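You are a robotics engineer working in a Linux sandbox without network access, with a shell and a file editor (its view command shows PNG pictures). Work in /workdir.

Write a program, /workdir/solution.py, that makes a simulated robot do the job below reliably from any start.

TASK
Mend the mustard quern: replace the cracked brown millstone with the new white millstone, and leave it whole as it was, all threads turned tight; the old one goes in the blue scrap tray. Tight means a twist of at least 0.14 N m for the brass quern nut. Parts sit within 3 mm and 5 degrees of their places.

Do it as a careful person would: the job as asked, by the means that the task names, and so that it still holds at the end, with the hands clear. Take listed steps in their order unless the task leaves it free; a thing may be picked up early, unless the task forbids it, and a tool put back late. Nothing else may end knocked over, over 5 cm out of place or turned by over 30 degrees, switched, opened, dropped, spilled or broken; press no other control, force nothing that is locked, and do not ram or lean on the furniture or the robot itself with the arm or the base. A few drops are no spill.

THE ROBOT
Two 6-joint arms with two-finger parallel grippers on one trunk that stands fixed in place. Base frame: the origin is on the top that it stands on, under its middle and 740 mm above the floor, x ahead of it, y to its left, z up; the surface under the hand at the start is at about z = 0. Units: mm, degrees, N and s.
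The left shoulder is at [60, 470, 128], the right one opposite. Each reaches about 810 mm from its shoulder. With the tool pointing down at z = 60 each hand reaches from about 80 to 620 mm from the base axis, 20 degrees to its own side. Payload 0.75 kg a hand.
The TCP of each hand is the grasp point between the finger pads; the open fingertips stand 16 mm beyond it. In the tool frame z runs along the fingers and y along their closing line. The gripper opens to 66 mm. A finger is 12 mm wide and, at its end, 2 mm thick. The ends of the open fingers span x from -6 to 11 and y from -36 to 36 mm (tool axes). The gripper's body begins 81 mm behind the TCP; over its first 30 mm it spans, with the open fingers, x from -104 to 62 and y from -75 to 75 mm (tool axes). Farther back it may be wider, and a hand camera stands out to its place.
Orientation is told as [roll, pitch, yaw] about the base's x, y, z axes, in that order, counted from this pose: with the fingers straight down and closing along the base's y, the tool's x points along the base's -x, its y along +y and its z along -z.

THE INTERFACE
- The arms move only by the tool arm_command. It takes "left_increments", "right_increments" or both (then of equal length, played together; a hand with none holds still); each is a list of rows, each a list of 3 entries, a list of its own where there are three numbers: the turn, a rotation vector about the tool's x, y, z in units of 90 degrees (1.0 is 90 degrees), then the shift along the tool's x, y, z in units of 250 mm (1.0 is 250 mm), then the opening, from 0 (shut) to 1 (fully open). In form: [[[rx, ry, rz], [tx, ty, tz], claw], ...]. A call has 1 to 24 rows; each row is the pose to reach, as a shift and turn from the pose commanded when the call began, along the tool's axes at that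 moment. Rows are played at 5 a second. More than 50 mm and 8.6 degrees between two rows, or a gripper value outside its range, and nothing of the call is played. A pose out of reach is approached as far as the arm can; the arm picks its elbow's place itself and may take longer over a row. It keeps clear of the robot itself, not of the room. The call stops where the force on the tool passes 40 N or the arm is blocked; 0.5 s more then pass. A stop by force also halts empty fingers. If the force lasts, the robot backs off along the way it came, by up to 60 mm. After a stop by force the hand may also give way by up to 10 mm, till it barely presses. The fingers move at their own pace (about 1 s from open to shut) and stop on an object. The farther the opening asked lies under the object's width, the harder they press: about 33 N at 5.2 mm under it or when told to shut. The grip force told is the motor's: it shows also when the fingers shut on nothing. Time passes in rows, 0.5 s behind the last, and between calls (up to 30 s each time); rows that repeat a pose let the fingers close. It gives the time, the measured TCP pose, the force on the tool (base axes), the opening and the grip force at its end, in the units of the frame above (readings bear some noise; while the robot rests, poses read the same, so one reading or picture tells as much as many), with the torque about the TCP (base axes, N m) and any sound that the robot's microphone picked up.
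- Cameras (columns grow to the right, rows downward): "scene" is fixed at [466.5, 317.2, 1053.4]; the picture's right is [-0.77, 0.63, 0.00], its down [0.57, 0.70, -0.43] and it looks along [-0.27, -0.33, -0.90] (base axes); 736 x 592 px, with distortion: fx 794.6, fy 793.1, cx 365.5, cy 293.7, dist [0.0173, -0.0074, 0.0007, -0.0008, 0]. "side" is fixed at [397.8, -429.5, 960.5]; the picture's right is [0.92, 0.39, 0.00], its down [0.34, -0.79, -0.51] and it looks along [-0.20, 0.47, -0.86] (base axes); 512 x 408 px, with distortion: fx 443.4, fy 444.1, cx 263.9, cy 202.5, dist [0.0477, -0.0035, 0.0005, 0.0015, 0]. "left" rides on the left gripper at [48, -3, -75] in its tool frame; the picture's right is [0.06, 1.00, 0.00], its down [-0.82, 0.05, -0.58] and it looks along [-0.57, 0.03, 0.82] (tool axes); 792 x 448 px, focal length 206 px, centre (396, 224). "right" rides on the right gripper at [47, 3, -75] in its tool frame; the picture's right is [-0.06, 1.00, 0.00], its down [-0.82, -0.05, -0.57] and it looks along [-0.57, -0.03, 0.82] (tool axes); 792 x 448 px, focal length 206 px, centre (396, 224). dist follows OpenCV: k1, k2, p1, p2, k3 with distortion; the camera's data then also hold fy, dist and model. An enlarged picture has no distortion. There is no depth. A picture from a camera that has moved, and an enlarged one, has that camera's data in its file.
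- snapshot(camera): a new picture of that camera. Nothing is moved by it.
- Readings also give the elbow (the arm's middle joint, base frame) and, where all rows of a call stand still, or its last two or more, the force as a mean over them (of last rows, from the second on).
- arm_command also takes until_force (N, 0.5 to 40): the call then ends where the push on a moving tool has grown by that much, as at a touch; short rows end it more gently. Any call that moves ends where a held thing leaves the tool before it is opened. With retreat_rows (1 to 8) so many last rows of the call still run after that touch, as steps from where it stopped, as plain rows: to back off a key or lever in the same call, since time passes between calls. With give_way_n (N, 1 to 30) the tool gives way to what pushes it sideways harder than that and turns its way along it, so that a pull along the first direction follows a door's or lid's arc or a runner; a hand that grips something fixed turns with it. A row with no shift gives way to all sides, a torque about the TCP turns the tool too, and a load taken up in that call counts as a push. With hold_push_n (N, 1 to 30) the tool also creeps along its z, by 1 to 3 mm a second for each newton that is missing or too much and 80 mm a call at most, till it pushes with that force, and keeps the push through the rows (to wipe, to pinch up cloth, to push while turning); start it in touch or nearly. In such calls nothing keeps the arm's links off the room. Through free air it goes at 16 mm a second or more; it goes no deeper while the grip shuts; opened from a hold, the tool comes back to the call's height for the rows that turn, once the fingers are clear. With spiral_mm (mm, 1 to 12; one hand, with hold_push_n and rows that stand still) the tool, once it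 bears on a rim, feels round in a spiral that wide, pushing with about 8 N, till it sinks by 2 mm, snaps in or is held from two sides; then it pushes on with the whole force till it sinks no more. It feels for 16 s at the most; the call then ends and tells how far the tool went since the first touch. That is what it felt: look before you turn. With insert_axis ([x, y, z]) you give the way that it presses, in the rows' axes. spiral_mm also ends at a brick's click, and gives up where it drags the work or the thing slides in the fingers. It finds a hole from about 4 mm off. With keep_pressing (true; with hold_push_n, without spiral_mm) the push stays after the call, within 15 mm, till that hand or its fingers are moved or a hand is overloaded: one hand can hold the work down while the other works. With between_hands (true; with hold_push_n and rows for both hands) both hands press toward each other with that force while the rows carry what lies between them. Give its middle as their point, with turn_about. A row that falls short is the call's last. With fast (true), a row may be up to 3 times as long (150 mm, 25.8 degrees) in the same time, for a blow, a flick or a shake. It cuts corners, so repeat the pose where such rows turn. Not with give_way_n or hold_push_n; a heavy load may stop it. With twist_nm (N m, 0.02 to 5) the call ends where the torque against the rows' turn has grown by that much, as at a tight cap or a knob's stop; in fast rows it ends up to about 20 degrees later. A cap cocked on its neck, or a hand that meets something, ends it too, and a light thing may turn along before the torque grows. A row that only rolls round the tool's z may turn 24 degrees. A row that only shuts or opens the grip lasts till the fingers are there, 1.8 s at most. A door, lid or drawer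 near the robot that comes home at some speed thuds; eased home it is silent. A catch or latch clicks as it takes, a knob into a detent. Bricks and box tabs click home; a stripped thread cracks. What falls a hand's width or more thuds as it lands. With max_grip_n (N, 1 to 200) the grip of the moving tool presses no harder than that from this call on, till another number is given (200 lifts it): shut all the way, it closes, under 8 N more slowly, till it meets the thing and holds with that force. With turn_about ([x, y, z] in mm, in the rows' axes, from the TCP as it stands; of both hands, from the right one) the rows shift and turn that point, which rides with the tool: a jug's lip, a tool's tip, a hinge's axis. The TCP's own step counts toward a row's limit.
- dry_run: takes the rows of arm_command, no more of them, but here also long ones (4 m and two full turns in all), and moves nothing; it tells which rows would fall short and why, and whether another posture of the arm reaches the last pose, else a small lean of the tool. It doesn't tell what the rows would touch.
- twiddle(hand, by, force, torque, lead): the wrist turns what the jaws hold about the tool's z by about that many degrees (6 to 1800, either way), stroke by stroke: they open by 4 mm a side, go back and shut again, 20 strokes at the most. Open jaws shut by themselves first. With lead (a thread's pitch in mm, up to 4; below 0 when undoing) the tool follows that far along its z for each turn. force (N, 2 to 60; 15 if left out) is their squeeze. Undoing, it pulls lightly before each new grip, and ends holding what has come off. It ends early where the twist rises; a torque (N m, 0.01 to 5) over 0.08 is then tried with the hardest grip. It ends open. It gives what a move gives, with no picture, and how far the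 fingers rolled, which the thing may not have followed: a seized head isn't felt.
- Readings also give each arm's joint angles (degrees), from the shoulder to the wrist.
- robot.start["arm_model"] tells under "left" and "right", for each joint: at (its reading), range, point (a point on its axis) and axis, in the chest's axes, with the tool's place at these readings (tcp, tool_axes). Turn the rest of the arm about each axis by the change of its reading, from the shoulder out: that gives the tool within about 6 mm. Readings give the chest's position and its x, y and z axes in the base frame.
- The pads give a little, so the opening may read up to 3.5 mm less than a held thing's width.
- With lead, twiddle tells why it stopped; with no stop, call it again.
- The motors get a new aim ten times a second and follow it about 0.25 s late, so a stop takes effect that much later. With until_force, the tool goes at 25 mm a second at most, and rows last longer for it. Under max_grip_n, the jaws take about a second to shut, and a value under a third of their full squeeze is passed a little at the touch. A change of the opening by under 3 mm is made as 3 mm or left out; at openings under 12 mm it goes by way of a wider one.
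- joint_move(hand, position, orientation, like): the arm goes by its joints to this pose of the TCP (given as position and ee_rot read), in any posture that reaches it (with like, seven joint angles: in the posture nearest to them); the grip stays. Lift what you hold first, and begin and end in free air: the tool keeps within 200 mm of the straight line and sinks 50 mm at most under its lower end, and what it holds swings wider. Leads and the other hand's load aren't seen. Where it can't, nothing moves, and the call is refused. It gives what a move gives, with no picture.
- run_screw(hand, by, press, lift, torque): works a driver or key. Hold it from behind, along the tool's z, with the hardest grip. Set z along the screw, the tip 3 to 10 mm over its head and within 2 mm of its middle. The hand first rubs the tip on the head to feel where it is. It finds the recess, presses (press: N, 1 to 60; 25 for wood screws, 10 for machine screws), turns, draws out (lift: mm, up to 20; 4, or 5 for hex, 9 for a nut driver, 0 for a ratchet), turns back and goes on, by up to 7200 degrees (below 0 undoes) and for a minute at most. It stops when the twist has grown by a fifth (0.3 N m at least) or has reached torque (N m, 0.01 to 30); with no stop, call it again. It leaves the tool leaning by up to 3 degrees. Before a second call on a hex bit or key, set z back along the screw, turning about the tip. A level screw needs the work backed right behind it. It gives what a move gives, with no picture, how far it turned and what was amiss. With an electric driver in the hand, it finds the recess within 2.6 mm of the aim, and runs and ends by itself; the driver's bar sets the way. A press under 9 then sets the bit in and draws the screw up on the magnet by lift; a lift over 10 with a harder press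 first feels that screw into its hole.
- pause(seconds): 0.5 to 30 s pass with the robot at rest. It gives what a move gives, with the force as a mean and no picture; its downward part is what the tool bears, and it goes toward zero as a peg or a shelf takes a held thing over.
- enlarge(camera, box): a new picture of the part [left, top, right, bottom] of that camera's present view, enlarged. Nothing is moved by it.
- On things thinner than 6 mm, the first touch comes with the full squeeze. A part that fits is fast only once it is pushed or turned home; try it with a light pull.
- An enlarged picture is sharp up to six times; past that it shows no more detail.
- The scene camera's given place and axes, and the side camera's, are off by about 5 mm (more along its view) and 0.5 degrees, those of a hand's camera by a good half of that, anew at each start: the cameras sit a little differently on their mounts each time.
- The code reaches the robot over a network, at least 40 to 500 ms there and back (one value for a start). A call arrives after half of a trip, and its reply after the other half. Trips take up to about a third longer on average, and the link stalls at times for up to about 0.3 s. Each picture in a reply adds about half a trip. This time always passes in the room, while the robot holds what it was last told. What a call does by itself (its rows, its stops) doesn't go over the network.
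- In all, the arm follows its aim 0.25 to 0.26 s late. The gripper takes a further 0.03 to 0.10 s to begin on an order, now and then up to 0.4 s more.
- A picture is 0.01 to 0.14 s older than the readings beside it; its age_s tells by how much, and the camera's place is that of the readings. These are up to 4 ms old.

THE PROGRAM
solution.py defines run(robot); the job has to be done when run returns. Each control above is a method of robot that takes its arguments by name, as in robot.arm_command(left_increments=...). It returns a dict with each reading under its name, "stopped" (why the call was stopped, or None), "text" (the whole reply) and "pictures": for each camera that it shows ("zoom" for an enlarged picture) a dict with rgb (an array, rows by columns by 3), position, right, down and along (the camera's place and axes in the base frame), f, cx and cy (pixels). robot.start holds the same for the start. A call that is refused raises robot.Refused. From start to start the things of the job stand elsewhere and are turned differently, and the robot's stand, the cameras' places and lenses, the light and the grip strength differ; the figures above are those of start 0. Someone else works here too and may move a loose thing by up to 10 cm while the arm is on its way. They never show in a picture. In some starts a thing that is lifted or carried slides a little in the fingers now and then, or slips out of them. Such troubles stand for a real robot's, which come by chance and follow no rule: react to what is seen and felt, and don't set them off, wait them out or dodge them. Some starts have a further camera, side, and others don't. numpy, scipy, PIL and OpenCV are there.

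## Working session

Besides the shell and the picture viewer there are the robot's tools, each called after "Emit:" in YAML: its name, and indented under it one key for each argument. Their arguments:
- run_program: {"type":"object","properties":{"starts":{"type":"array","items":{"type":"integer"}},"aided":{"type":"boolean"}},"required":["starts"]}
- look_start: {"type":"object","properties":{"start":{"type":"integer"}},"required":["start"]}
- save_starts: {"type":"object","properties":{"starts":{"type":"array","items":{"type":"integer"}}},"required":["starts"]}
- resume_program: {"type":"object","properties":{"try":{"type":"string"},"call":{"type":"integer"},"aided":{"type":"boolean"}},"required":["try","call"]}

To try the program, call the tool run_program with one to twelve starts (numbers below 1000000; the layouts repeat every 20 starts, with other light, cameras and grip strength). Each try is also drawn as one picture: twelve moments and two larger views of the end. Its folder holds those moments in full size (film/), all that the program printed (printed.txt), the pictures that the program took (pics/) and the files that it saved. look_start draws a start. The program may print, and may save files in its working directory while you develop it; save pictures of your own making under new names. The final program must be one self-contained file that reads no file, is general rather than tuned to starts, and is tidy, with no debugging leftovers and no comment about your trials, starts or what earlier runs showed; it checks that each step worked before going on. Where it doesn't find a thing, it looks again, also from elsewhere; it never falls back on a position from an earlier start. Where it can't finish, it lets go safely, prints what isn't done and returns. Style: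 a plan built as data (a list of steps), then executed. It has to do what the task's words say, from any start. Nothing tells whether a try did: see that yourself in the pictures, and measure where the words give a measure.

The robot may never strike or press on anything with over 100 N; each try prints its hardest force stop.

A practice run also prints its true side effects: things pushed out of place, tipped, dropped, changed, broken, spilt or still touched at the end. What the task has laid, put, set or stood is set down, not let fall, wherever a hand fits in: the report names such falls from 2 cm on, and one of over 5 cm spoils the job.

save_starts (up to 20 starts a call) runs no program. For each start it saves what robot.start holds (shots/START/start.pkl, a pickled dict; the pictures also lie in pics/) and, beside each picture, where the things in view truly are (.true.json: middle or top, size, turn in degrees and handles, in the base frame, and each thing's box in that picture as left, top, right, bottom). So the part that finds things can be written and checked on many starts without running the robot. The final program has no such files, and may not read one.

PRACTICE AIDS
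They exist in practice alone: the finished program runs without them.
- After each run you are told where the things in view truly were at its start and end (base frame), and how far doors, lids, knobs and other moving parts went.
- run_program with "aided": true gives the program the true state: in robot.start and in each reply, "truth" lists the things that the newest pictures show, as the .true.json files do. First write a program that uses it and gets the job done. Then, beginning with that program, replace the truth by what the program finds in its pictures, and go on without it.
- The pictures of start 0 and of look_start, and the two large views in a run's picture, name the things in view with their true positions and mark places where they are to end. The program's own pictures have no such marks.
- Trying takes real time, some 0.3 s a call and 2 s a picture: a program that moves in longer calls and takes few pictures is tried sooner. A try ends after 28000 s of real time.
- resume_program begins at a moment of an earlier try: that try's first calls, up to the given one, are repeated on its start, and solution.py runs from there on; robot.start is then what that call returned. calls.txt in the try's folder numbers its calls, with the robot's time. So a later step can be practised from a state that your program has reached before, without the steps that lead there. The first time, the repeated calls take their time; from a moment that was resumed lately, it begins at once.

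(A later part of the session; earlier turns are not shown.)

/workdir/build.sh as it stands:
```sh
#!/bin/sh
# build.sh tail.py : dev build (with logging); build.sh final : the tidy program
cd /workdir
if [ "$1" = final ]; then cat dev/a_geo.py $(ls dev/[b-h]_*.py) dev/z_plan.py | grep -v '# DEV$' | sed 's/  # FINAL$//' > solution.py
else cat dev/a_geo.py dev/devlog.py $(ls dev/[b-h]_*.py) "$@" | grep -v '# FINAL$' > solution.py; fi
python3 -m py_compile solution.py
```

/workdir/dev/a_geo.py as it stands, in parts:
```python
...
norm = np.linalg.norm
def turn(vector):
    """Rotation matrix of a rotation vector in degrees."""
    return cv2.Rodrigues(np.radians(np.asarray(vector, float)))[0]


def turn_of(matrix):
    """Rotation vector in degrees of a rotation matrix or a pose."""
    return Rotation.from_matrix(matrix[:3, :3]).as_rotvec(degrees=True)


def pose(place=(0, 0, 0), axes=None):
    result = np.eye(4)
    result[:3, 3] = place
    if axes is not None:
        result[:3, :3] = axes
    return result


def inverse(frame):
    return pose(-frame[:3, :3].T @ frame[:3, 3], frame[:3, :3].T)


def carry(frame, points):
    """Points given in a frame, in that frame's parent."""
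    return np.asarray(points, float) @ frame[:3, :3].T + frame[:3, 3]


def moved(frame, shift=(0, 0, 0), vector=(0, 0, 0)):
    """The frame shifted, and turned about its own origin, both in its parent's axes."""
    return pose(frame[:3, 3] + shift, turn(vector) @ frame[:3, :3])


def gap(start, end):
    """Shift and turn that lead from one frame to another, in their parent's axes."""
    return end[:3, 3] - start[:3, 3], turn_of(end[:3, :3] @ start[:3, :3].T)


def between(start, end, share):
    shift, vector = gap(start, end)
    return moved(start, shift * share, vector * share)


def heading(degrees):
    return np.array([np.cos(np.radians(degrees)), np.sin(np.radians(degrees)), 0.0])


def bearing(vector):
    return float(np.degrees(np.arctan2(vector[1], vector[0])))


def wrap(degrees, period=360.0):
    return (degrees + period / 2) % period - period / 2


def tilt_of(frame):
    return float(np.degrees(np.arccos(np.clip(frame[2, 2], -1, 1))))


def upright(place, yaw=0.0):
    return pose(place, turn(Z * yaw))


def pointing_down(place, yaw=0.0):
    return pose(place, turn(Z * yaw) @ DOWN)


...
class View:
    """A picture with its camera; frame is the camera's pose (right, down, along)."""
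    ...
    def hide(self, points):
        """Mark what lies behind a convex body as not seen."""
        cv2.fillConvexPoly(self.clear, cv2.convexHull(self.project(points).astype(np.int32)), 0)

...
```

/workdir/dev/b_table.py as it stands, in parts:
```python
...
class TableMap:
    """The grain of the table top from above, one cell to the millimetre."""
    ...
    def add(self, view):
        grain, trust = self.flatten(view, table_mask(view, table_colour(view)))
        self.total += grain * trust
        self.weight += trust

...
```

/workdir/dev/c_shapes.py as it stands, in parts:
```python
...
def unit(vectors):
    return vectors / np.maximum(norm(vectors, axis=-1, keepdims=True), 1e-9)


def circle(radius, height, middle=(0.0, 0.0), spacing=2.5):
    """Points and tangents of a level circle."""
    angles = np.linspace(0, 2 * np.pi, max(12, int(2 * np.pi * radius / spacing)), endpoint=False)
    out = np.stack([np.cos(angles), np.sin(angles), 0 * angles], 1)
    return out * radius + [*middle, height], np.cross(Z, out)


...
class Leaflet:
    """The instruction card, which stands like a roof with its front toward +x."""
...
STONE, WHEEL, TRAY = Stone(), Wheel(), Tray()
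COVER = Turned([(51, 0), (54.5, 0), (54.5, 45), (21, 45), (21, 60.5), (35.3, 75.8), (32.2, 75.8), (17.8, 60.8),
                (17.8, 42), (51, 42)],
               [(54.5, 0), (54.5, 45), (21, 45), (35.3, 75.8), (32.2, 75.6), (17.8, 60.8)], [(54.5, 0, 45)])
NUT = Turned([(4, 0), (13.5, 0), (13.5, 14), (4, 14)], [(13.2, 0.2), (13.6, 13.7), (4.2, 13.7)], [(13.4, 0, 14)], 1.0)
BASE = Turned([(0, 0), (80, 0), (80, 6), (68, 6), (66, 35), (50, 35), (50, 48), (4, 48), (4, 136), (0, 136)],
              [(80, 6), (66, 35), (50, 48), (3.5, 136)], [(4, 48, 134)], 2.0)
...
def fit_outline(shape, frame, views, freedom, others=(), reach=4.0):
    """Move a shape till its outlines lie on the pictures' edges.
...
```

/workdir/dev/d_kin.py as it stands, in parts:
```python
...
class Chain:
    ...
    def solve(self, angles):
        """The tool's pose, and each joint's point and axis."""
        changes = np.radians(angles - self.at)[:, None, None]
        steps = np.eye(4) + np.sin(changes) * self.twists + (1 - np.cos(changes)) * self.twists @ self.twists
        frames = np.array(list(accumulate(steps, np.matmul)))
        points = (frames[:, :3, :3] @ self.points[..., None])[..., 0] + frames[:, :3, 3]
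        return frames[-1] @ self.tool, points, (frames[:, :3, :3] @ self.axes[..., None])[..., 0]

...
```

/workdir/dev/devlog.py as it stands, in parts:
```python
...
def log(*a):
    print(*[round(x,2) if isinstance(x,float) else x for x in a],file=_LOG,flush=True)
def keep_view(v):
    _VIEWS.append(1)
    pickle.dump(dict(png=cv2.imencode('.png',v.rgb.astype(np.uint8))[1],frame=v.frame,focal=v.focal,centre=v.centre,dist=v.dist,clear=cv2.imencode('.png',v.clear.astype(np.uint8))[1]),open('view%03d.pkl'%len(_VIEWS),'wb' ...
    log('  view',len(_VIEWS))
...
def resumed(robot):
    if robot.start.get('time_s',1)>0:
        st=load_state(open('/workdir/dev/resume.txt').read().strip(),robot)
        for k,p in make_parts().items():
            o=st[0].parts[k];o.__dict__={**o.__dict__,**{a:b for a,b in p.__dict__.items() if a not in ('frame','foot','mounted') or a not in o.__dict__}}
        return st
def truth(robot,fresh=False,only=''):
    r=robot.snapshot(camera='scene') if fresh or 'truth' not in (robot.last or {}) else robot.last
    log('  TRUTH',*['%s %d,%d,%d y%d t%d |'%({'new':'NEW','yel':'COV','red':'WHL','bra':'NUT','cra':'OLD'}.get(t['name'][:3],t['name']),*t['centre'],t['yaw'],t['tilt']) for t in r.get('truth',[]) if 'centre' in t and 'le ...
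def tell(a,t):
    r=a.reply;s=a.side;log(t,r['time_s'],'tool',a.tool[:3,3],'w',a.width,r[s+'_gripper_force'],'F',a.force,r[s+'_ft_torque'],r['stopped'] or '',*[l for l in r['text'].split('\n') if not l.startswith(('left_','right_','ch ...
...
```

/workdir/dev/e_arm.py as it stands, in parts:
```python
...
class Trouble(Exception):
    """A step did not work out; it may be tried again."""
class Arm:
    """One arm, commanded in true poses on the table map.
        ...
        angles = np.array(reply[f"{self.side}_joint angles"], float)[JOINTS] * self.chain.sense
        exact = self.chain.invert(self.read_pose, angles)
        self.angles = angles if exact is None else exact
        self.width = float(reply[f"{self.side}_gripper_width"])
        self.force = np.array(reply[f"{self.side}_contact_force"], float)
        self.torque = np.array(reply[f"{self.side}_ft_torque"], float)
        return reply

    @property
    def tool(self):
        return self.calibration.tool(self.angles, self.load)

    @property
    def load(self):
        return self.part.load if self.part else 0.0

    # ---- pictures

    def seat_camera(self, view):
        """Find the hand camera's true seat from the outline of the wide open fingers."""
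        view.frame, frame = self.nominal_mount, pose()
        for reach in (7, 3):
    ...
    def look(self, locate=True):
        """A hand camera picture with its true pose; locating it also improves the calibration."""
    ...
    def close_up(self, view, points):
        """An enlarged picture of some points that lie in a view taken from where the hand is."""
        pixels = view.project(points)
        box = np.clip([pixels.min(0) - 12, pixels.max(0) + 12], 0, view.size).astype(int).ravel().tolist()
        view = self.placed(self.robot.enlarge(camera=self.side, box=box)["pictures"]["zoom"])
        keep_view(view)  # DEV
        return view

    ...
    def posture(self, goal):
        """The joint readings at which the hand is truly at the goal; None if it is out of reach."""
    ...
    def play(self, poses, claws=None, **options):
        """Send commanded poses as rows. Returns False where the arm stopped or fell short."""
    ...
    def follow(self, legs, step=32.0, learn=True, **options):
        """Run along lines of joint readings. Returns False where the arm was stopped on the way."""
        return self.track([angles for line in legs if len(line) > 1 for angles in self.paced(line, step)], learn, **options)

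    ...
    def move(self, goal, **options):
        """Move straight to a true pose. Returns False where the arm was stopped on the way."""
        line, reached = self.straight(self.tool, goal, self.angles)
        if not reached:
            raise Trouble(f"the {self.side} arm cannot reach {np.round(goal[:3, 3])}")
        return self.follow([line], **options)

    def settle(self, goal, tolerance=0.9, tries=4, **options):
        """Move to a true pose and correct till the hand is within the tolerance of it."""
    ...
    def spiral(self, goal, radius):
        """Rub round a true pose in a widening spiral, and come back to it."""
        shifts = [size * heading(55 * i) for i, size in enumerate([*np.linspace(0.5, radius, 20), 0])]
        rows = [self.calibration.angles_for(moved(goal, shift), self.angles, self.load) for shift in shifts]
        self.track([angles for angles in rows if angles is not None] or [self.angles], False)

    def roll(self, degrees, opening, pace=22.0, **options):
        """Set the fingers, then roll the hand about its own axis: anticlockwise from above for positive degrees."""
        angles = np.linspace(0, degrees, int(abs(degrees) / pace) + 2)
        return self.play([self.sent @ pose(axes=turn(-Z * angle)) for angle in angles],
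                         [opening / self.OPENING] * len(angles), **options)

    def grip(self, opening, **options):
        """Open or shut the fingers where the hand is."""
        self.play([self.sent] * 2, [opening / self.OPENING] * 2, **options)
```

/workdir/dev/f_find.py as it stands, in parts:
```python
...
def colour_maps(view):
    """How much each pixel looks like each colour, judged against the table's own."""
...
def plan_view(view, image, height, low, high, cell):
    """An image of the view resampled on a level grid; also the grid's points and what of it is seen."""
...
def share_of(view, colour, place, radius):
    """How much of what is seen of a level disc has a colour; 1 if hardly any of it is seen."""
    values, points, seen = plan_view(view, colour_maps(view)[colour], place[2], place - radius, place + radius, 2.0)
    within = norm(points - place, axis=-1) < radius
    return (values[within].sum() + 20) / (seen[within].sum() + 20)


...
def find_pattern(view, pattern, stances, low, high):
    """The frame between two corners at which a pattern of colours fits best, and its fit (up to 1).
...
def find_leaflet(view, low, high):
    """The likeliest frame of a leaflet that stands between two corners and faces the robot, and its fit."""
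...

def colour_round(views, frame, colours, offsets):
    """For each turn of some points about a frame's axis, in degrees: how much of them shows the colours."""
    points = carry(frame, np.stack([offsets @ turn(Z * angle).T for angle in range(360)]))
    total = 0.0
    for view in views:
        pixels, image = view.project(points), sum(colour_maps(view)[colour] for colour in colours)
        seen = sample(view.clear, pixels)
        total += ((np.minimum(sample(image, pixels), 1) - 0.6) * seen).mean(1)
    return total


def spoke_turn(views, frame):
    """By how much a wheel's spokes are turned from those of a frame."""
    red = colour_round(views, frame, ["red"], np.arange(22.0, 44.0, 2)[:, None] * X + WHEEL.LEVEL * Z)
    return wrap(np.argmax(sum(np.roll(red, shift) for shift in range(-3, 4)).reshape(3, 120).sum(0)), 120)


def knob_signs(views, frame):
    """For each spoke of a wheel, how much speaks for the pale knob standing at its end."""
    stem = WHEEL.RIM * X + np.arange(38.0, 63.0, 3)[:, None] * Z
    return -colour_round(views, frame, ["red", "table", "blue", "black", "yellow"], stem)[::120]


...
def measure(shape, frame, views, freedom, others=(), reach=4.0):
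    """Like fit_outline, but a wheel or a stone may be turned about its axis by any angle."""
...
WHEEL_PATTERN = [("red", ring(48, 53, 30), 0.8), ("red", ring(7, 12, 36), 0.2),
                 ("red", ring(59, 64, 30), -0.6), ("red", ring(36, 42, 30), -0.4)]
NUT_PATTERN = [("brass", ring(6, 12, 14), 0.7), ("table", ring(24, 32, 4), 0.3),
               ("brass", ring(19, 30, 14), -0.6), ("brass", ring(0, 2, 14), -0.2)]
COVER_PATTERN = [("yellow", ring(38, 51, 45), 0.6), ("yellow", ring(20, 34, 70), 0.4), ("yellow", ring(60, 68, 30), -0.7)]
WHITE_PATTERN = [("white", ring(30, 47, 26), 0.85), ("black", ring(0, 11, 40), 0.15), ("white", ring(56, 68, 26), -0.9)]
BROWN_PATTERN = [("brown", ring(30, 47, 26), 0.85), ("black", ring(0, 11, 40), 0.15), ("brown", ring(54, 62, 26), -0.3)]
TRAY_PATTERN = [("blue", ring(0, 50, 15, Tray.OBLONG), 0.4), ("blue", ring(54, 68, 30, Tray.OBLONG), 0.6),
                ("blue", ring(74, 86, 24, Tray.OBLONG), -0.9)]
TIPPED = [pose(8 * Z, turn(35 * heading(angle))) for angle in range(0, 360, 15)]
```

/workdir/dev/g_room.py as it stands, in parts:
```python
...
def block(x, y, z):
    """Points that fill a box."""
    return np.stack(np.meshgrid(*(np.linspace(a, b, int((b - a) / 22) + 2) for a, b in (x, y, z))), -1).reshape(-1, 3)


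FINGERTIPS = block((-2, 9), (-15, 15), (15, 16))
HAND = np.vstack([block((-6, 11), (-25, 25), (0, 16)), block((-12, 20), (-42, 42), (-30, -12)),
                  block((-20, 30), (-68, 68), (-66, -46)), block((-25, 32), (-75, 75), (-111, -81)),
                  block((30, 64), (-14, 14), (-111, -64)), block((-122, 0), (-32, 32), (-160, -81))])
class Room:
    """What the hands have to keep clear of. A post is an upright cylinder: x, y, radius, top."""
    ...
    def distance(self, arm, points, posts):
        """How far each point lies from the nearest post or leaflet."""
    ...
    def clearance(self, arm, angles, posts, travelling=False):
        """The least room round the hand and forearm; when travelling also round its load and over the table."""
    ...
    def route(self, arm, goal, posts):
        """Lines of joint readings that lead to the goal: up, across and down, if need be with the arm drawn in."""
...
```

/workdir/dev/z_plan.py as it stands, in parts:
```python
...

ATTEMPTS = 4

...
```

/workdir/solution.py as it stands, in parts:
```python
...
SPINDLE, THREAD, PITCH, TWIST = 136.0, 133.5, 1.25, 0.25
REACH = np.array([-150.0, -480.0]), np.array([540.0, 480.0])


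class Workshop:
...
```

```bash
cd /workdir; python3 - <<'E'
def sub(p,a,b,n=1):
    s=open(p).read(); assert s.count(a)>=1,(p,a); open(p,'w').write(s.replace(a,b) if n==0 else s.replace(a,b,n))
p='dev/f_find.py'
sub(p,'''def colour_round(views, frame, colours, offsets):
    """For each turn of some points about a frame's axis, in degrees: how much of them shows the colours."""''','''def colour_round(views, frame, colours, offsets, usual):
    """For each degree that some points are turned about a frame's axis: how much more than usual they show colours."""''')
sub(p,'1) - 0.6) * seen','1) - usual) * seen')
sub(p,'WHEEL.LEVEL * Z)\n    return wrap','WHEEL.LEVEL * Z, 0.2)\n    return wrap')
sub(p,'"yellow"], stem)','"yellow"], stem, 0.6)')
E
cat > dev/h_job.py <<'E'


# ---------------------------------------------------------------- the parts

SPINDLE, THREAD, PITCH, TWIST = 136.0, 133.5, 1.25, 0.25
REACH = np.array([-150.0, -480.0]), np.array([540.0, 480.0])


class Part:
    """A loose thing: what it looks like, how it is held, and where it is.

    least: the fit of its pattern from which it counts as found; stances: the frames in which it may rest on the table;
    seat: the height of its foot on the quern; entry: the height of its foot where it meets what guides it there;
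    holds: tool poses in its own frame; openings: of the fingers to come, to hold, and as read while holding;
    period: the turn after which it looks the same; load: its weight, in millstones.
    """

    def __init__(self, name, shape, pattern, least, stances=(pose(),), seat=0.0, entry=SPINDLE, holds=(),
                 openings=(0, 0, 0), period=0.0, load=0.0):
        self.name, self.shape, self.pattern, self.least, self.stances = name, shape, pattern, least, stances
        self.seat, self.entry, self.holds, self.period, self.load = seat, entry, holds, period, load
        self.opening, self.squeeze, self.width = openings
        self.hull = np.vstack([circle(shape.radius, height, spacing=20)[0] for height in (0, shape.height)])
        self.frame, self.mounted, self.dropped = None, False, False

    @property
    def place(self):
        return self.frame[:3, 3]

    @property
    def yaw(self):
        return bearing(self.frame[:3, 0])

    @property
    def tipped(self):
        return tilt_of(self.frame) > 15

    @property
    def post(self):
        points = carry(self.frame, self.hull)
        middle = points[:, :2].mean(0)
        return (*middle, norm(points[:, :2] - middle, axis=1).max(), points[:, 2].max())

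    def freedom(self, shift, rise, tilt, yaw):
        return [shift, shift, rise, tilt, tilt, yaw if self.period or tilt else 0]


def holds_from_above(height, yaws=range(0, 360, 15), offset=0.0, lean=0.0):
    """Tool poses round a part's axis, which passes the offset along the tool's x; a lean adds to the reach."""
    return [pointing_down(Z * height, yaw) @ pose(axes=turn(-lean * Y)) @ pose(-offset * X) for yaw in yaws]


def make_parts():
    """The nut, the wheel and the stones are gripped by their hubs, the cover from inside its neck."""
    stone = dict(seat=48, openings=(48, 0, 27), period=60, load=1,
                 holds=holds_from_above(44.5, offset=2.5) + holds_from_above(46.5, offset=-0.7, lean=25))
    return {
        "nut": Part("brass nut", NUT, NUT_PATTERN, 0.55, seat=126, holds=holds_from_above(18.5), openings=(40, 0, 26),
                    load=0.1),
        "wheel": Part("hand wheel", WHEEL, WHEEL_PATTERN, 0.35, [pose(), *TIPPED], seat=90,
                      holds=holds_from_above(35, (60, 180, 300), -2), openings=(44, 0, 27.5), period=360, load=0.3),
        "cover": Part("cover", COVER, COVER_PATTERN, 0.55, seat=35, entry=74, holds=holds_from_above(72, offset=2.5),
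                      openings=(15, 66, 24.5), load=0.35),
        "old stone": Part("cracked millstone", STONE, BROWN_PATTERN, 0.55, **stone),
        "new stone": Part("white millstone", STONE, WHITE_PATTERN, 0.55, **stone),
        "tray": Part("scrap tray", TRAY, TRAY_PATTERN, 0.45, [upright((0, 0, 0), yaw) for yaw in range(0, 180, 12)],
                     period=180),
    }


# ---------------------------------------------------------------- the workshop

class Workshop:
    """The robot, and what it knows about the table and the things on it."""

    HOVER, TURNING = 50.0, 36.0
    GENTLY = 2.2

    def __init__(self, robot):
        self.robot, self.table, self.parts = robot, TableMap(), make_parts()
        self.arms = [Arm(robot, side, self.table) for side in ("left", "right")]
        self.room = Room(self.arms)
        self.scene = self.bare = self.quern = None
        self.yaws, self.resting, self.eases = {}, set(), {}

    # ---- what is where

    def holder(self, part):
        return next((arm for arm in self.arms if arm.part is part), None)

    def standing(self, but=None):
        return [part for part in self.parts.values() if part is not but and part.frame is not None and not self.holder(part)]

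    def on_quern(self, height, yaw=0.0):
        return upright(self.quern[:3, 3] + height * Z, yaw)

    def height_of(self, frame):
        return frame[2, 3] - self.quern[2, 3]

    def off_axis(self, frame):
        return norm(frame[:2, 3] - self.quern[:2, 3])

    def seats_of(self, part):
        """The frames in which a part sits on the quern as it did."""
        return [self.on_quern(part.seat, self.yaws.get(part.shape, 0.0) + extra)
                for extra in np.arange(0, 360, 45 if part.shape is NUT else part.period or 360)]

    def posts(self, work=None):
        """The things on the table as posts, but for those at the place where a hand is to work.

        Till the table has been seen, anything may stand anywhere.
        """
        if self.bare is None:
            return [(0, 0, 2000, Leaflet.HEIGHT)]
        posts = [part.post for part in self.standing()]
        if self.quern is not None:
            posts += [(*self.quern[:2, 3], radius, top) for radius, top in ((82, 35), (105, 28), (51, 48), (5, SPINDLE))]
        return [post for post in posts if work is None or norm(work[:2, 3] - post[:2]) > post[2]]

    def neighbours(self, part):
        """The shapes that may hide some of a part."""
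        near = [(other.shape, other.frame) for other in self.standing(part) if norm(other.place - part.place) < 170]
        return near + [(BASE, self.quern)]

    # ---- looking

    def picture(self, camera="scene", box=None):
        """A picture of a fixed camera, or a part of it, with what the arms hide marked."""
        if box is None:
            view = View(self.robot.snapshot(camera=camera)["pictures"][camera])
        else:
            view = View(self.robot.enlarge(camera=camera, box=box)["pictures"]["zoom"])
        for arm in self.arms:
            joints, cube = arm.chain.solve(arm.angles)[1], block(*[(-36, 36)] * 3)
            for link in ((1, 2), (2, 4), (4, 5)):
                view.hide((joints[link, None] + cube).reshape(-1, 3))
            for points in (HAND[HAND[:, 0] > -26], HAND[HAND[:, 0] < -26]):
                view.hide(carry(arm.tool, points))
            if arm.part:
                view.hide(carry(arm.held, arm.part.hull))
        keep_view(view)  # DEV
        return view

    def spot(self, part, view, span=None):
        """Look for a part by its colours, near its last place or everywhere. Returns its frame or None."""
        low, high = REACH if span is None else (part.place[:2] - span, part.place[:2] + span)
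        frame, fit = find_pattern(view, part.pattern, [pose(part.seat * Z)] if part.mounted else part.stances, low, high)
        log('  spot', part.name, frame[:3, 3], tilt_of(frame), fit)  # DEV
        if fit < part.least:
            return None
        if part.shape is TRAY:
            return fit_outline(TRAY, frame, [view], part.freedom(6, 0, 0, 7), reach=8)[0]
        if part.frame is None or part.tipped or tilt_of(frame):
            return frame
        return upright(frame[:3, 3], part.yaw)

    def glance(self):
        """Follow the loose things in a new picture of the scene camera."""
        view = self.picture()
        self.eases.clear()
        for part in self.standing():
            frame = None if part.mounted else self.spot(part, view, 130)
            if frame is not None and norm(frame[:3, 3] - part.place) > 15:
                part.frame = frame

    def lookouts(self):
        """Pictures of the whole table: from the fixed cameras with the arms aside, then from the hands."""
        self.withdraw()
        for camera in ("scene", "side"):
            if camera in self.robot.start["pictures"]:
                yield self.picture(camera)
        for x, y, yaw in ((290, 280, 0), (220, 130, 70), (90, 260, -60), (330, 400, 120), (60, 240, 110)):
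            for arm in self.arms:
                with suppress(Trouble):
                    self.go(arm, pointing_down([x, arm.sign * y, 250], bearing([x - 60, arm.sign * (y - 470)]) + arm.sign * yaw))
                    yield arm.look()

    def search(self, part):
        """Find a part that is not where it was."""
        for view in self.lookouts():
            frame = self.spot(part, view)
            if frame is not None:
                part.frame = frame
                return
        raise Trouble(f"the {part.name} is nowhere to be seen")

    def find_knob(self, arm, frame, views, known):
        """A wheel's frame turned to the spoke that bears the knob; while that is in doubt, the hand looks again."""
        sense = np.sign(arm.angles[5] or 1)
        for _ in range(3):
            signs = knob_signs(views, frame) + [0.6 * known, 0, 0]
            log('  knob', signs)  # DEV
            if np.diff(np.sort(signs))[-1] > 0.4:
                break
            with suppress(Trouble):
                self.go(arm, moved(arm.tool, vector=50 * sense * Z))
            views = views + [arm.look()]
        return frame @ upright((0, 0, 0), 120 * np.argmax(signs))

    def examine(self, arm, part):
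        """Measure a standing part with the hand camera. Returns whether it was seen."""
        view = arm.look()
        spotted = None if part.mounted else self.spot(part, view, 130)
        frame = part.frame if spotted is None else spotted
        freedom = part.freedom(5, 6 if part.mounted else 0.5, 6 if tilt_of(frame) > 15 else 0, 5)
        frame, share = measure(part.shape, frame, [view], freedom, self.neighbours(part), 6)
        log('  examine', part.name, frame[:3, 3], bearing(frame[:3, 0]), tilt_of(frame), share)  # DEV
        if share < (0.75 if spotted is None and not part.mounted else 0.55):
            return False
        shift, vector = gap(part.frame, frame)
        part.frame = frame
        if part.shape is WHEEL:
            part.frame = self.find_knob(arm, frame, [view], norm(shift) < 8 and norm(vector) < 20 or part.mounted)
        part.dropped = False
        return True

    # ---- getting about

    def rest(self, arm):
        if arm.side not in self.resting:
            self.travel(arm, arm.home)
            self.resting.add(arm.side)

    def go(self, arm, goal):
        """Travel to a pose, with the other arm out of the way."""
        for other in self.arms:
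            if other is not arm:
                self.rest(other)
        self.resting.discard(arm.side)
        self.travel(arm, goal)

    def travel(self, arm, goal):
        self.eases.clear()
        arrived = arm.follow(self.room.route(arm, goal, self.posts()))
        self.check_grip(arm)
        if not arrived:
            raise Trouble(f"the {arm.side} arm was stopped on its way")

    def rise_from(self, frame):
        """How far a part has to be lifted from a place before it is free."""
        return max(self.HOVER, SPINDLE + 15 - self.height_of(frame)) if self.off_axis(frame) < 10 else self.HOVER

    def ease(self, arm, frame, hold):
        key = (arm.side, *np.round(frame @ hold, 2).ravel())
        if key not in self.eases:
            self.eases[key] = self.room.ease(arm, frame @ hold, self.rise_from(frame), self.posts(frame))
        return self.eases[key]

    def easiest(self, arms, frames, holds):
        """The easiest of some arms, frames of a part and holds on it, as (ease, arm, frame, hold); None if none will do."""
        found = [(self.ease(arm, frame, hold), arm, frame, hold) for arm in arms for frame in frames for hold in holds]
        return max((entry for entry in found if entry[0] is not None), key=lambda entry: entry[0], default=None)

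    # ---- picking up

    def check_grip(self, arm):
        part = arm.part
        if part and abs(arm.width - part.width) > 5:
            part.mounted, part.dropped = self.off_axis(arm.held) < 6, True
            place = self.on_quern(part.seat)[:3, 3] if part.mounted else arm.held[:3, 3] * [1, 1, 0]
            part.frame, arm.part = upright(place, bearing(arm.held[:3, 0])), None
            arm.grip(part.opening)
            raise Trouble(f"the {part.name} slipped out of the fingers")

    def measure_in_hand(self, arm):
        """See how the part sits in the fingers, where it may have slid or swung. Returns whether it was seen."""
        self.check_grip(arm)
        part, views, best = arm.part, [arm.look()], 0.55
        if part.shape is NUT:
            f, s = measure(part.shape, arm.held, views, [3, 3, 4, 4, 4, 0], reach=5); log('  low res', (inverse(arm.tool) @ f)[:3, 3], tilt_of(f), s)  # DEV
            views.append(arm.close_up(views[0], carry(arm.held, part.hull)))
        for in_hand in [change @ arm.in_hand for change in SLIDES]:
            frame, share = measure(part.shape, arm.tool @ in_hand, views[-1:], [3, 3, 4, 4, 4, 4 if part.period else 0], reach=5)
            log('  in hand', part.name, (inverse(arm.tool) @ frame)[:3, 3], turn_of(frame @ inverse(upright((0, 0, 0), bearing(frame[:3, 0])))), share)  # DEV
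            if share > best:
                arm.in_hand, best = inverse(arm.tool) @ frame, share
            if best > 0.78:
                break
        return best > 0.55

    def takers(self, part, goals):
        """The arms and holds with which a part can be put at one of the goals, as easiest() gives them."""
        holds = part.holds[::2] if len(part.holds) > 3 else part.holds
        return [entry for entry in (self.easiest([arm], goals, [hold]) for arm in self.arms for hold in holds) if entry]

    def choose_hold(self, part, goals):
        """The arm and hold for picking a part up, if possible such that it can go straight to a goal."""
        both = [(self.ease(arm, part.frame, hold), there, arm, hold) for there, arm, _, hold in self.takers(part, goals)]
        found = [(here + there, arm, hold) for here, there, arm, hold in both if here is not None]
        if found:
            return max(found, key=lambda entry: entry[0] + 15 * (entry[1].side not in self.resting))[1:]
        entry = self.easiest(self.arms, [part.frame], part.holds)
        if entry is None:
            raise Trouble(f"no hand can get at the {part.name}")
        return entry[1], entry[3]

    def set_upright(self, wheel):
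        """Right a wheel that has tipped onto its rim: the shut fingers draw its raised side outward."""
        def fingers_in_rim():
            low = unit(wheel.frame[:3, 2] * [1, 1, 0])
            raised = bearing(-low @ wheel.frame[:3, :3])
            angle = max(raised + np.arange(-35, 36, 5),
                        key=lambda angle: min(abs(wrap(angle, 120)), abs(wrap(angle)) - 15, 35) - 0.3 * abs(angle - raised))
            return upright(carry(wheel.frame, WHEEL.RIM * heading(angle) + WHEEL.LEVEL * Z) + 15 * low + 4 * Z, bearing(low))

        entry = self.easiest(self.arms, [fingers_in_rim()], holds_from_above(0, offset=4))
        if entry is None:
            raise Trouble("no hand can get at the tipped wheel")
        _, arm, start, hold = entry
        arm.claw = wheel.opening / arm.OPENING
        self.go(arm, moved(start, 62 * Z) @ hold)
        if not self.examine(arm, wheel):
            return self.search(wheel)
        if not wheel.tipped or norm(gap(start, fingers_in_rim())[0]) > 30:
            return
        start = fingers_in_rim()
        hold = inverse(start) @ pointing_down(start[:3, 3], bearing(-arm.tool[:3, 0])) @ pose(-4 * X)
        arm.grip(0)
        arm.settle(moved(start, 28 * Z) @ hold, 1.5)
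        end = upright([*carry(start, -33 * X)[:2], 54], bearing(start[:3, 0]))
        for frame in (start, between(start, end, 0.5) @ pose(-2 * Z), end, moved(end, 60 * Z)):
            arm.move(frame @ hold, step=4, learn=False)
            tell(arm, 'righting'); truth(self.robot, only='wheel')  # DEV
        wheel.frame = upright(wheel.place * [1, 1, 0], wheel.yaw)

    def approach(self, part, goals):
        """Bring an open hand over a part, following it if it has been moved. Returns the arm and the hold."""
        if part.dropped and not part.mounted:
            self.search(part)
        for _ in range(8):
            if part.tipped:
                self.set_upright(part)
                continue
            arm, hold = self.choose_hold(part, goals)
            aim = part.frame @ hold
            arm.claw = part.opening / arm.OPENING
            self.go(arm, moved(aim, self.HOVER * Z))
            if self.examine(arm, part):
                hold = min(part.holds, key=lambda hold: norm(gap(aim, part.frame @ hold)[1]))
                shift, vector = gap(aim, part.frame @ hold)
                if norm(shift) < 25 and norm(vector) < 12 and arm.calibration.sightings > 2:
                    return arm, hold
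            elif part.dropped or not part.mounted:
                part.mounted = False
                self.search(part)
        raise Trouble(f"the hand did not get to the {part.name}")

    def reach_for(self, arm, part, hold):
        """Lower the open fingers round a part, and see that it is still there."""
        for height, tolerance, step in ((20, 1.5, 16), (0, 1.0, 6)):
            before = part.frame
            if not arm.settle(moved(part.frame @ hold, height * Z), tolerance, 2, step=step):
                raise Trouble(f"the hand met something at the {part.name}")
            frame, share = fit_outline(part.shape, before, [arm.look(height > 0)], part.freedom(2, 0.5, 0, 3),
                                       self.neighbours(part))
            log('  reach', part.name, frame[:3, 3], share)  # DEV
            if share < 0.55 or norm(gap(before, frame)[0]) > 3.5:
                raise Trouble(f"the {part.name} has been moved")
            part.frame = frame

    def lift(self, arm, part):
        """Lift the part that the fingers have shut on till it is free."""
        arm.part, arm.in_hand = part, inverse(arm.tool) @ part.frame
        rise, part.mounted = self.rise_from(part.frame) if part.mounted else 30, False
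        lifted = arm.move(moved(arm.tool, rise * Z), step=14)
        self.check_grip(arm)
        if not lifted or not self.measure_in_hand(arm):
            raise Trouble(f"the {part.name} did not come up as it should")

    def pick(self, part, goals):
        arm, hold = self.approach(part, goals)
        self.reach_for(arm, part, hold)
        arm.grip(part.squeeze)
        tell(arm, 'gripped'); truth(self.robot)  # DEV
        if abs(arm.width - part.width) > 4:
            arm.grip(part.opening)
            raise Trouble(f"the fingers missed the {part.name}")
        self.lift(arm, part)
        return arm

    # ---- putting down

    def let_go(self, arm, level, mounted=False):
        part, frame = arm.part, arm.held
        tell(arm, 'letting go'); truth(self.robot)  # DEV
        arm.grip(part.opening)
        part.frame = upright([*frame[:2, 3], level], bearing(frame[:3, 0]))
        arm.part, part.mounted = None, mounted
        arm.move(moved(arm.tool, self.HOVER * Z), step=14)

    def surface_is(self, arm, colour, goal):
        """Whether what the hand camera sees round the held part's goal has the colour that it should."""
        view = arm.look(locate=False)
        view.hide(carry(arm.held, arm.part.hull * [1.05, 1.05, 1]))
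        share = share_of(view, colour, goal[:3, 3], arm.part.shape.radius + 12)
        log('  surface', colour, share)  # DEV
        return share > 0.8

    def set_down(self, arm, goal, colour="table"):
        """Put the held part on a level surface. Returns False, still holding it, if that is not free."""
        level = goal[2, 3]
        self.go(arm, moved(goal, 48 * Z) @ inverse(arm.in_hand))
        self.measure_in_hand(arm)
        if not self.surface_is(arm, colour, goal):
            return False
        lowest = carry(goal @ inverse(arm.in_hand), FINGERTIPS)[:, 2].min()
        goal = moved(goal, max(0, level + 1.5 - lowest) * Z)
        for height, step in ((12, 8), (-2.5, self.GENTLY)):
            arm.move(moved(goal, height * Z) @ inverse(arm.in_hand), step=step, learn=height > 0)
            self.check_grip(arm)
        if arm.held[2, 3] > goal[2, 3] + 9 or colour == "blue" and not self.surface_is(arm, colour, goal):
            return False
        self.let_go(arm, level)
        return True

    def free_spot(self, arm, takers):
        """A frame on the bare table for the held part, with room round it and well within the reach of a taker."""
        part, hold = arm.part, inverse(arm.in_hand)
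        spots, bare = (values[self.bare[1] > part.shape.radius + 10] for values in self.bare)
        room = self.room.distance(arm, spots + 5 * Z, self.posts()) - part.shape.radius
        stretch = np.min([norm((spots - taker.chain.shoulder)[:, :2], axis=1) for _, taker, _, _ in takers], axis=0)
        cost = (norm((spots - arm.tool[:3, 3])[:, :2], axis=1) + 2.5 * np.maximum(0, 70 - room)
                + 1.5 * np.maximum(0, 40 + part.shape.radius - bare) + 2 * np.maximum(0, stretch - 440)
                + 8 * np.maximum(0, stretch - 530) + 2 * np.maximum(0, 240 - norm(spots, axis=1)))
        for index in np.argsort(np.where(room > 20, cost, np.inf))[:int((room > 20).sum())]:
            near = [entry for entry in takers if norm(spots[index] - entry[1].chain.shoulder) < entry[1].chain.reach + 60]
            if not near or norm(spots[index] - arm.chain.shoulder) > arm.chain.reach + 60:
                continue
            found = [(self.ease(arm, frame, hold), frame) for frame in (upright(spots[index], yaw) for yaw in range(0, 360, 30))]
            for ease, frame in sorted((entry for entry in found if entry[0] is not None), key=lambda entry: -entry[0]):
                if ease > 10 and any(self.ease(taker, frame, other) is not None for _, taker, _, other in near):
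                    log('  spot chosen', frame[:3, 3], room[index], ease)  # DEV
                    return frame
        raise Trouble(f"there is no free spot for the {part.name}")

    def lay_aside(self, arm, goals):
        """Put the held part on a free spot from which a hand can take it to one of the goals."""
        part = arm.part
        self.glance()
        takers = self.takers(part, goals) if goals else [(0, arm, None, inverse(arm.in_hand))]
        if not takers:
            raise Trouble(f"no hand can take the {part.name} to its place")
        frame = self.free_spot(arm, takers)
        try:
            if not self.set_down(arm, frame):
                raise Trouble(f"the spot for the {part.name} is taken")
        except Trouble:
            self.bare[1][norm(self.bare[0] - frame[:3, 3], axis=1) < 70] = 0
            raise
        if not self.examine(arm, part):
            self.search(part)

    def bring(self, part, goals):
        """Get a part into a hand that can take it to one of the goals. Returns the arm and that goal."""
        for _ in range(3):
            arm = self.holder(part) or self.pick(part, goals)
            entry = self.easiest([arm], goals, [inverse(arm.in_hand)])
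            if entry:
                return arm, entry[2]
            self.lay_aside(arm, goals)
        raise Trouble(f"no hand can take the {part.name} to its place")

    # ---- the spindle

    def aim(self, arm, yaw):
        """Hold a part just over its guide on the spindle. Returns the tool's pose for any height of the part."""
        def tool_at(height):
            return self.on_quern(height, yaw) @ inverse(arm.in_hand)

        self.go(arm, tool_at(SPINDLE + 16))
        self.measure_in_hand(arm)
        arm.move(tool_at(arm.part.entry + 10), step=12)
        arm.settle(tool_at(arm.part.entry + 4), 0.6, 6, step=3)
        self.check_grip(arm)
        tell(arm, 'over'); truth(self.robot)  # DEV
        return tool_at

    def lower(self, arm, tool_at, height, enough, step=GENTLY):
        """Lower the held part toward a height, rubbing it round where it catches. Returns whether it got low enough."""
        for radius in (0, 3, 5):
            if radius:
                arm.spiral(tool_at(self.height_of(arm.held) - 4), radius)
            arm.move(tool_at(height), step=step, learn=False)
            self.check_grip(arm)
            if self.height_of(arm.held) > enough:
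                self.measure_in_hand(arm)
            tell(arm, 'lowered %.1f' % self.height_of(arm.held)); truth(self.robot)  # DEV
            if self.height_of(arm.held) < enough:
                return True
        return False

    def swing(self, arm, height):
        """The widest range of yaws through which a hand can roll over the spindle."""
        place, posts = self.on_quern(height)[:3, 3], self.posts(self.quern)
        middle = bearing(place - arm.chain.shoulder)
        runs, run = [], []
        for yaw in middle + np.arange(-150, 151, 10):
            angles = arm.posture(pointing_down(place, yaw))
            run = run + [yaw] if angles is not None and self.room.clearance(arm, angles, posts) > 14 else []
            runs.append(run)
        run = max(runs, key=len)
        if len(run) < 7:
            return None
        spare = max(0, run[-1] - run[0] - 220) / 2
        return run[0] + spare, run[-1] - spare

    def turner(self):
        """The arm that turns the nut best, and its range of yaws."""
        found = [(self.swing(arm, SPINDLE + self.HOVER + 20), arm) for arm in self.arms]
        found = [(norm(self.quern[:3, 3] - arm.chain.shoulder), arm, *yaws) for yaws, arm in found if yaws]
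        if not found:
            raise Trouble("no hand can turn the nut")
        return min(found, key=lambda entry: entry[0])[1:]

    def nut_height(self, arm, nut):
        """Look at the nut from above and take its height from its size and place in the picture."""
        view = arm.look()
        frame, share = fit_outline(NUT, nut.frame, [view], [0.7, 0.7, 6, 0, 0, 0], reach=7)
        log('  nut seen', frame[:3, 3] - self.quern[:3, 3], nut.place[2] - self.quern[2, 3], share)  # DEV
        if share < 0.55:
            raise Trouble("the nut is not on the spindle")
        return self.height_of(frame)

    def come_over_nut(self, arm, nut, yaw):
        arm.claw = self.TURNING / arm.OPENING
        self.go(arm, pointing_down(nut.place + 45 * Z, yaw))
        self.nut_height(arm, nut)

    def stroke(self, arm, nut, start, end, **options):
        """Grip the nut and turn it from one yaw to another. Returns False where the twist stopped that."""
        arm.settle(pointing_down(nut.place + 20 * Z, start), 1.3, 2, step=8)
        before = arm.angles[5]
        through = arm.roll(end - start, 0, **options)
        if abs(arm.width - nut.width) > 4:
            arm.grip(self.TURNING)
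            raise Trouble("the fingers missed the nut")
        height = self.height_of(nut.frame) + PITCH * (before - arm.angles[5]) / 360
        nut.frame = self.on_quern(np.clip(height, nut.seat, THREAD))
        return through

    def comes_off(self, arm, slack=0.0):
        """Pull at the gripped nut till it rises or the pull is felt; if the thread holds it, ease off again."""
        home, height = arm.sent, arm.tool[2, 3]
        for pull in (8, 13):
            arm.play([moved(home, (pull + slack) * Z)] * 2)
            tell(arm, 'pulled %.1f' % (arm.tool[2, 3] - height)); truth(self.robot, only='nut wheel')  # DEV
            if arm.tool[2, 3] > height + 4:
                return True
            if arm.force[2] < -10:
                break
        arm.play([moved(home, slack * Z)])
        return False

    def nip_up(self, arm, friction):
        """Turn the gripped nut on in small steps till the twist is reached. Returns the highest twist felt."""
        felt = []
        while len(felt) < 18 and max(felt, default=0) < TWIST:
            arm.play([arm.sent @ pose(axes=turn(2 * Z))] * 5)
            felt.append(arm.torque[2] - friction)
        log('  nip', friction, np.array(felt)); truth(self.robot, only='nut wheel')  # DEV
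        return max(felt)

    # ---- the steps of the plan

    def look_over(self):
        """Map the table and find the quern, the new stone, the tray and the leaflet."""
        self.withdraw()
        self.scene = scene = self.picture()
        width, height = (int(size) // 2 for size in scene.size)
        for left in (0, width):
            for top in (0, height):
                self.table.add(self.picture(box=[left, top, left + width, top + height]))
        found = [find_leaflet(scene, *zone) for zone in (([-350, -400], [-80, 400]), ([330, -400], [750, 400]))]
        self.room.leaflets = [frame for frame, fit in found if fit >= np.clip(max(fit for _, fit in found), 0.35, 0.6)]
        bare, points, _ = plan_view(scene, colour_maps(scene)["table"], 0, *REACH, 4.0)
        room = 4 * cv2.distanceTransform(np.pad(bare > 0.5, 1).astype(np.uint8), cv2.DIST_L2, 5)[1:-1, 1:-1]
        self.bare = points[::5, ::5].reshape(-1, 3), room[::5, ::5].ravel()
        self.parts["wheel"].mounted = True
        for part in (self.parts[name] for name in ("wheel", "new stone", "tray")):
            part.frame = self.spot(part, scene)
            if part.frame is None:
                self.search(part)
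        self.quern = upright(self.parts["wheel"].place * [1, 1, 0])
        for part in (self.parts[name] for name in ("nut", "wheel", "cover", "old stone")):
            part.frame, part.mounted = self.on_quern(part.seat), True

    def measure_quern(self):
        """Calibrate the working arm and measure the spindle's place and the wheel's turn from several sides."""
        arm, first, last = self.turner()
        nut, wheel = self.parts["nut"], self.parts["wheel"]
        inward = unit((arm.chain.shoulder - self.quern[:3, 3]) * [1, 1, 0])
        views = []
        for back, height, yaw in ((130, 240, (first + last) / 2), (0, 215, last), (0, 190, (first + last) / 2), (0, 185, first)):
            self.go(arm, pointing_down(self.quern[:3, 3] + back * inward + height * Z, yaw))
            views.append(arm.look())
        if arm.calibration.sightings < 3:
            raise Trouble("the hand camera cannot make out the table")
        top, share = fit_outline(NUT, nut.frame, views[1:], [5, 5, 1, 0, 0, 0], reach=7)
        frame = moved(top, (wheel.seat - nut.seat) * Z)
        frame = self.find_knob(arm, frame @ upright((0, 0, 0), spoke_turn(views, frame)), [self.scene, *views], False)
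        frame, other = fit_outline(WHEEL, frame, views[1:], [1, 1, 2, 0, 0, 3], [(NUT, top)])
        log('  quern', top[:3, 3], share, frame[:3, 3], bearing(frame[:3, 0]), other, first, last)  # DEV
        if min(share, other) < 0.55:
            raise Trouble("the quern does not look as it should")
        self.quern = upright([*top[:2, 3], (top[2, 3] - nut.seat + frame[2, 3] - wheel.seat) / 2])
        self.yaws[WHEEL] = bearing(frame[:3, 0])
        for part in self.standing():
            if part.mounted:
                part.frame = self.seats_of(part)[0]

    def undo(self, nut):
        """Unscrew the nut stroke by stroke, till a light pull lifts it."""
        if not nut.mounted or nut.dropped:
            return
        arm, first, last = self.turner()
        self.come_over_nut(arm, nut, first)
        for _ in range(int(3600 / (last - first))):
            self.stroke(arm, nut, first, last)
            in_hand = inverse(arm.tool) @ nut.frame
            if self.comes_off(arm):
                nut.frame = arm.tool @ in_hand
                return self.lift(arm, nut)
            arm.roll(first - last, self.TURNING)
        raise Trouble("the nut does not come off")

    def take_off(self, part):
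        """Take a part off the quern and lay it on the table."""
        arm = self.holder(part)
        if arm or part.mounted or part.dropped:
            self.lay_aside(arm or self.pick(part, self.seats_of(part)), self.seats_of(part))

    def scrap(self, stone):
        """Take the old stone off and set it in the tray."""
        tray = self.parts["tray"]

        def places():
            return [upright([*tray.place[:2], TRAY.FLOOR], yaw) for yaw in range(0, 360, 30)]

        if STONE not in self.yaws:
            self.approach(stone, places())
            self.yaws[STONE] = stone.yaw
        for _ in range(4):
            self.bring(stone, places())
            self.glance()
            arm, goal = self.bring(stone, places())
            if self.set_down(arm, goal, "blue"):
                break
            self.search(tray)
        else:
            raise Trouble("the stone does not go into the tray")
        if not self.examine(arm, stone) or norm(stone.place - goal[:3, 3]) > 15:
            raise Trouble("the stone does not lie in the tray")

    def mount(self, part):
        """Slide a part down the spindle onto its seat."""
        arm, seat = self.bring(part, self.seats_of(part))
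        tool_at = self.aim(arm, bearing(seat[:3, 0]))
        if not (self.lower(arm, tool_at, part.entry - 8, part.entry - 3)
                and self.lower(arm, tool_at, part.seat + 7, part.seat + 13, 5)
                and self.lower(arm, tool_at, part.seat - 3, part.seat + 3)):
            raise Trouble(f"the {part.name} did not go on")
        self.let_go(arm, seat[2, 3], True)
        seen = self.examine(arm, part)
        shift, vector = gap(seat, part.frame)
        if not seen or norm(shift[:2]) > 2.8 or shift[2] > 3.5 or part.shape is WHEEL and norm(vector) > 4:
            raise Trouble(f"the {part.name} does not sit as it should")

    def start_nut(self, nut):
        """Press the nut on the spindle's tip and turn it till the thread holds it."""
        arm, _ = self.bring(nut, self.seats_of(nut))
        yaws = self.swing(arm, SPINDLE + 35)
        if yaws is None:
            raise Trouble("the hand has no room to turn the nut")
        first, last = yaws
        tool_at = self.aim(arm, last - bearing(-arm.in_hand[0, :3]))
        self.lower(arm, tool_at, THREAD - 4, THREAD + 1.6)
        arm.roll(first - last, 0, 15, twist_nm=0.2)
        self.check_grip(arm)
        if self.comes_off(arm, 3):
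            raise Trouble("the thread did not take the nut")
        arm.grip(self.TURNING)
        nut.frame = self.on_quern(THREAD - PITCH * (last - first) / 360)
        arm.part, nut.mounted = None, True

    def tighten(self, nut):
        """Run the nut down and turn it tight."""
        arm, first, last = self.turner()
        self.come_over_nut(arm, nut, last)
        wound, running = arm.angles[5], []
        for _ in range(int(3600 / (last - first))):
            through = self.stroke(arm, nut, last, first, pace=12, twist_nm=0.12)
            tell(arm, 'stroke'); truth(self.robot, only='nut wheel')  # DEV
            if through:
                running.append(arm.torque[2])
            elif self.nip_up(arm, np.clip(np.median(running or [0.05]), 0, 0.12)) > 0.8 * TWIST:
                break
            arm.roll(arm.angles[5] - wound, self.TURNING)
        else:
            raise Trouble("the nut does not get tight")
        arm.grip(self.TURNING)
        arm.move(moved(arm.tool, 30 * Z), step=14)
        if self.nut_height(arm, nut) > nut.seat + 3.5:
            raise Trouble("the nut is tight, but not down on the wheel")

    def withdraw(self):
        for arm in self.arms:
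            self.rest(arm)

    def give_up(self):
        """Put down what is held, on a free spot or else where it is, and take the hands away."""
        for arm in self.arms:
            for _ in range(2):
                with suppress(Exception):
                    if arm.part:
                        self.lay_aside(arm, [])
            with suppress(Exception):
                if arm.part:
                    arm.move(moved(arm.tool, -arm.held[2, 3] * Z), step=self.GENTLY, learn=False, until_force=20)
                    self.let_go(arm, arm.held[2, 3])
            with suppress(Exception):
                self.rest(arm)
E
python3 - <<'E'
def sub(p,a,b,n=1):
    s=open(p).read(); assert s.count(a)>=1,(p,a); open(p,'w').write(s.replace(a,b) if n==0 else s.replace(a,b,n))
sub('/workdir/dev/e_arm.py','''    @property
    def load(self):''','''    @property
    def held(self):
        return self.tool @ self.in_hand

    @property
    def load(self):''')
sub('/workdir/dev/h_job.py','''np.array([540.0, 480.0])
''','''np.array([540.0, 480.0])
SLIDES = [pose(), pose(6 * Z), *(pose(10 * Z, turn(angle * Y)) @ pose(-10 * Z) for angle in (-9, 9))]
''')
sub('/workdir/dev/z_plan.py','ATTEMPTS = 4','ATTEMPTS = 5')
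sub('/workdir/dev/devlog.py',"('frame','foot','mounted')","('frame','dropped','mounted')")
E
./build.sh dev/z_plan.py
```

```text
(no output)
```

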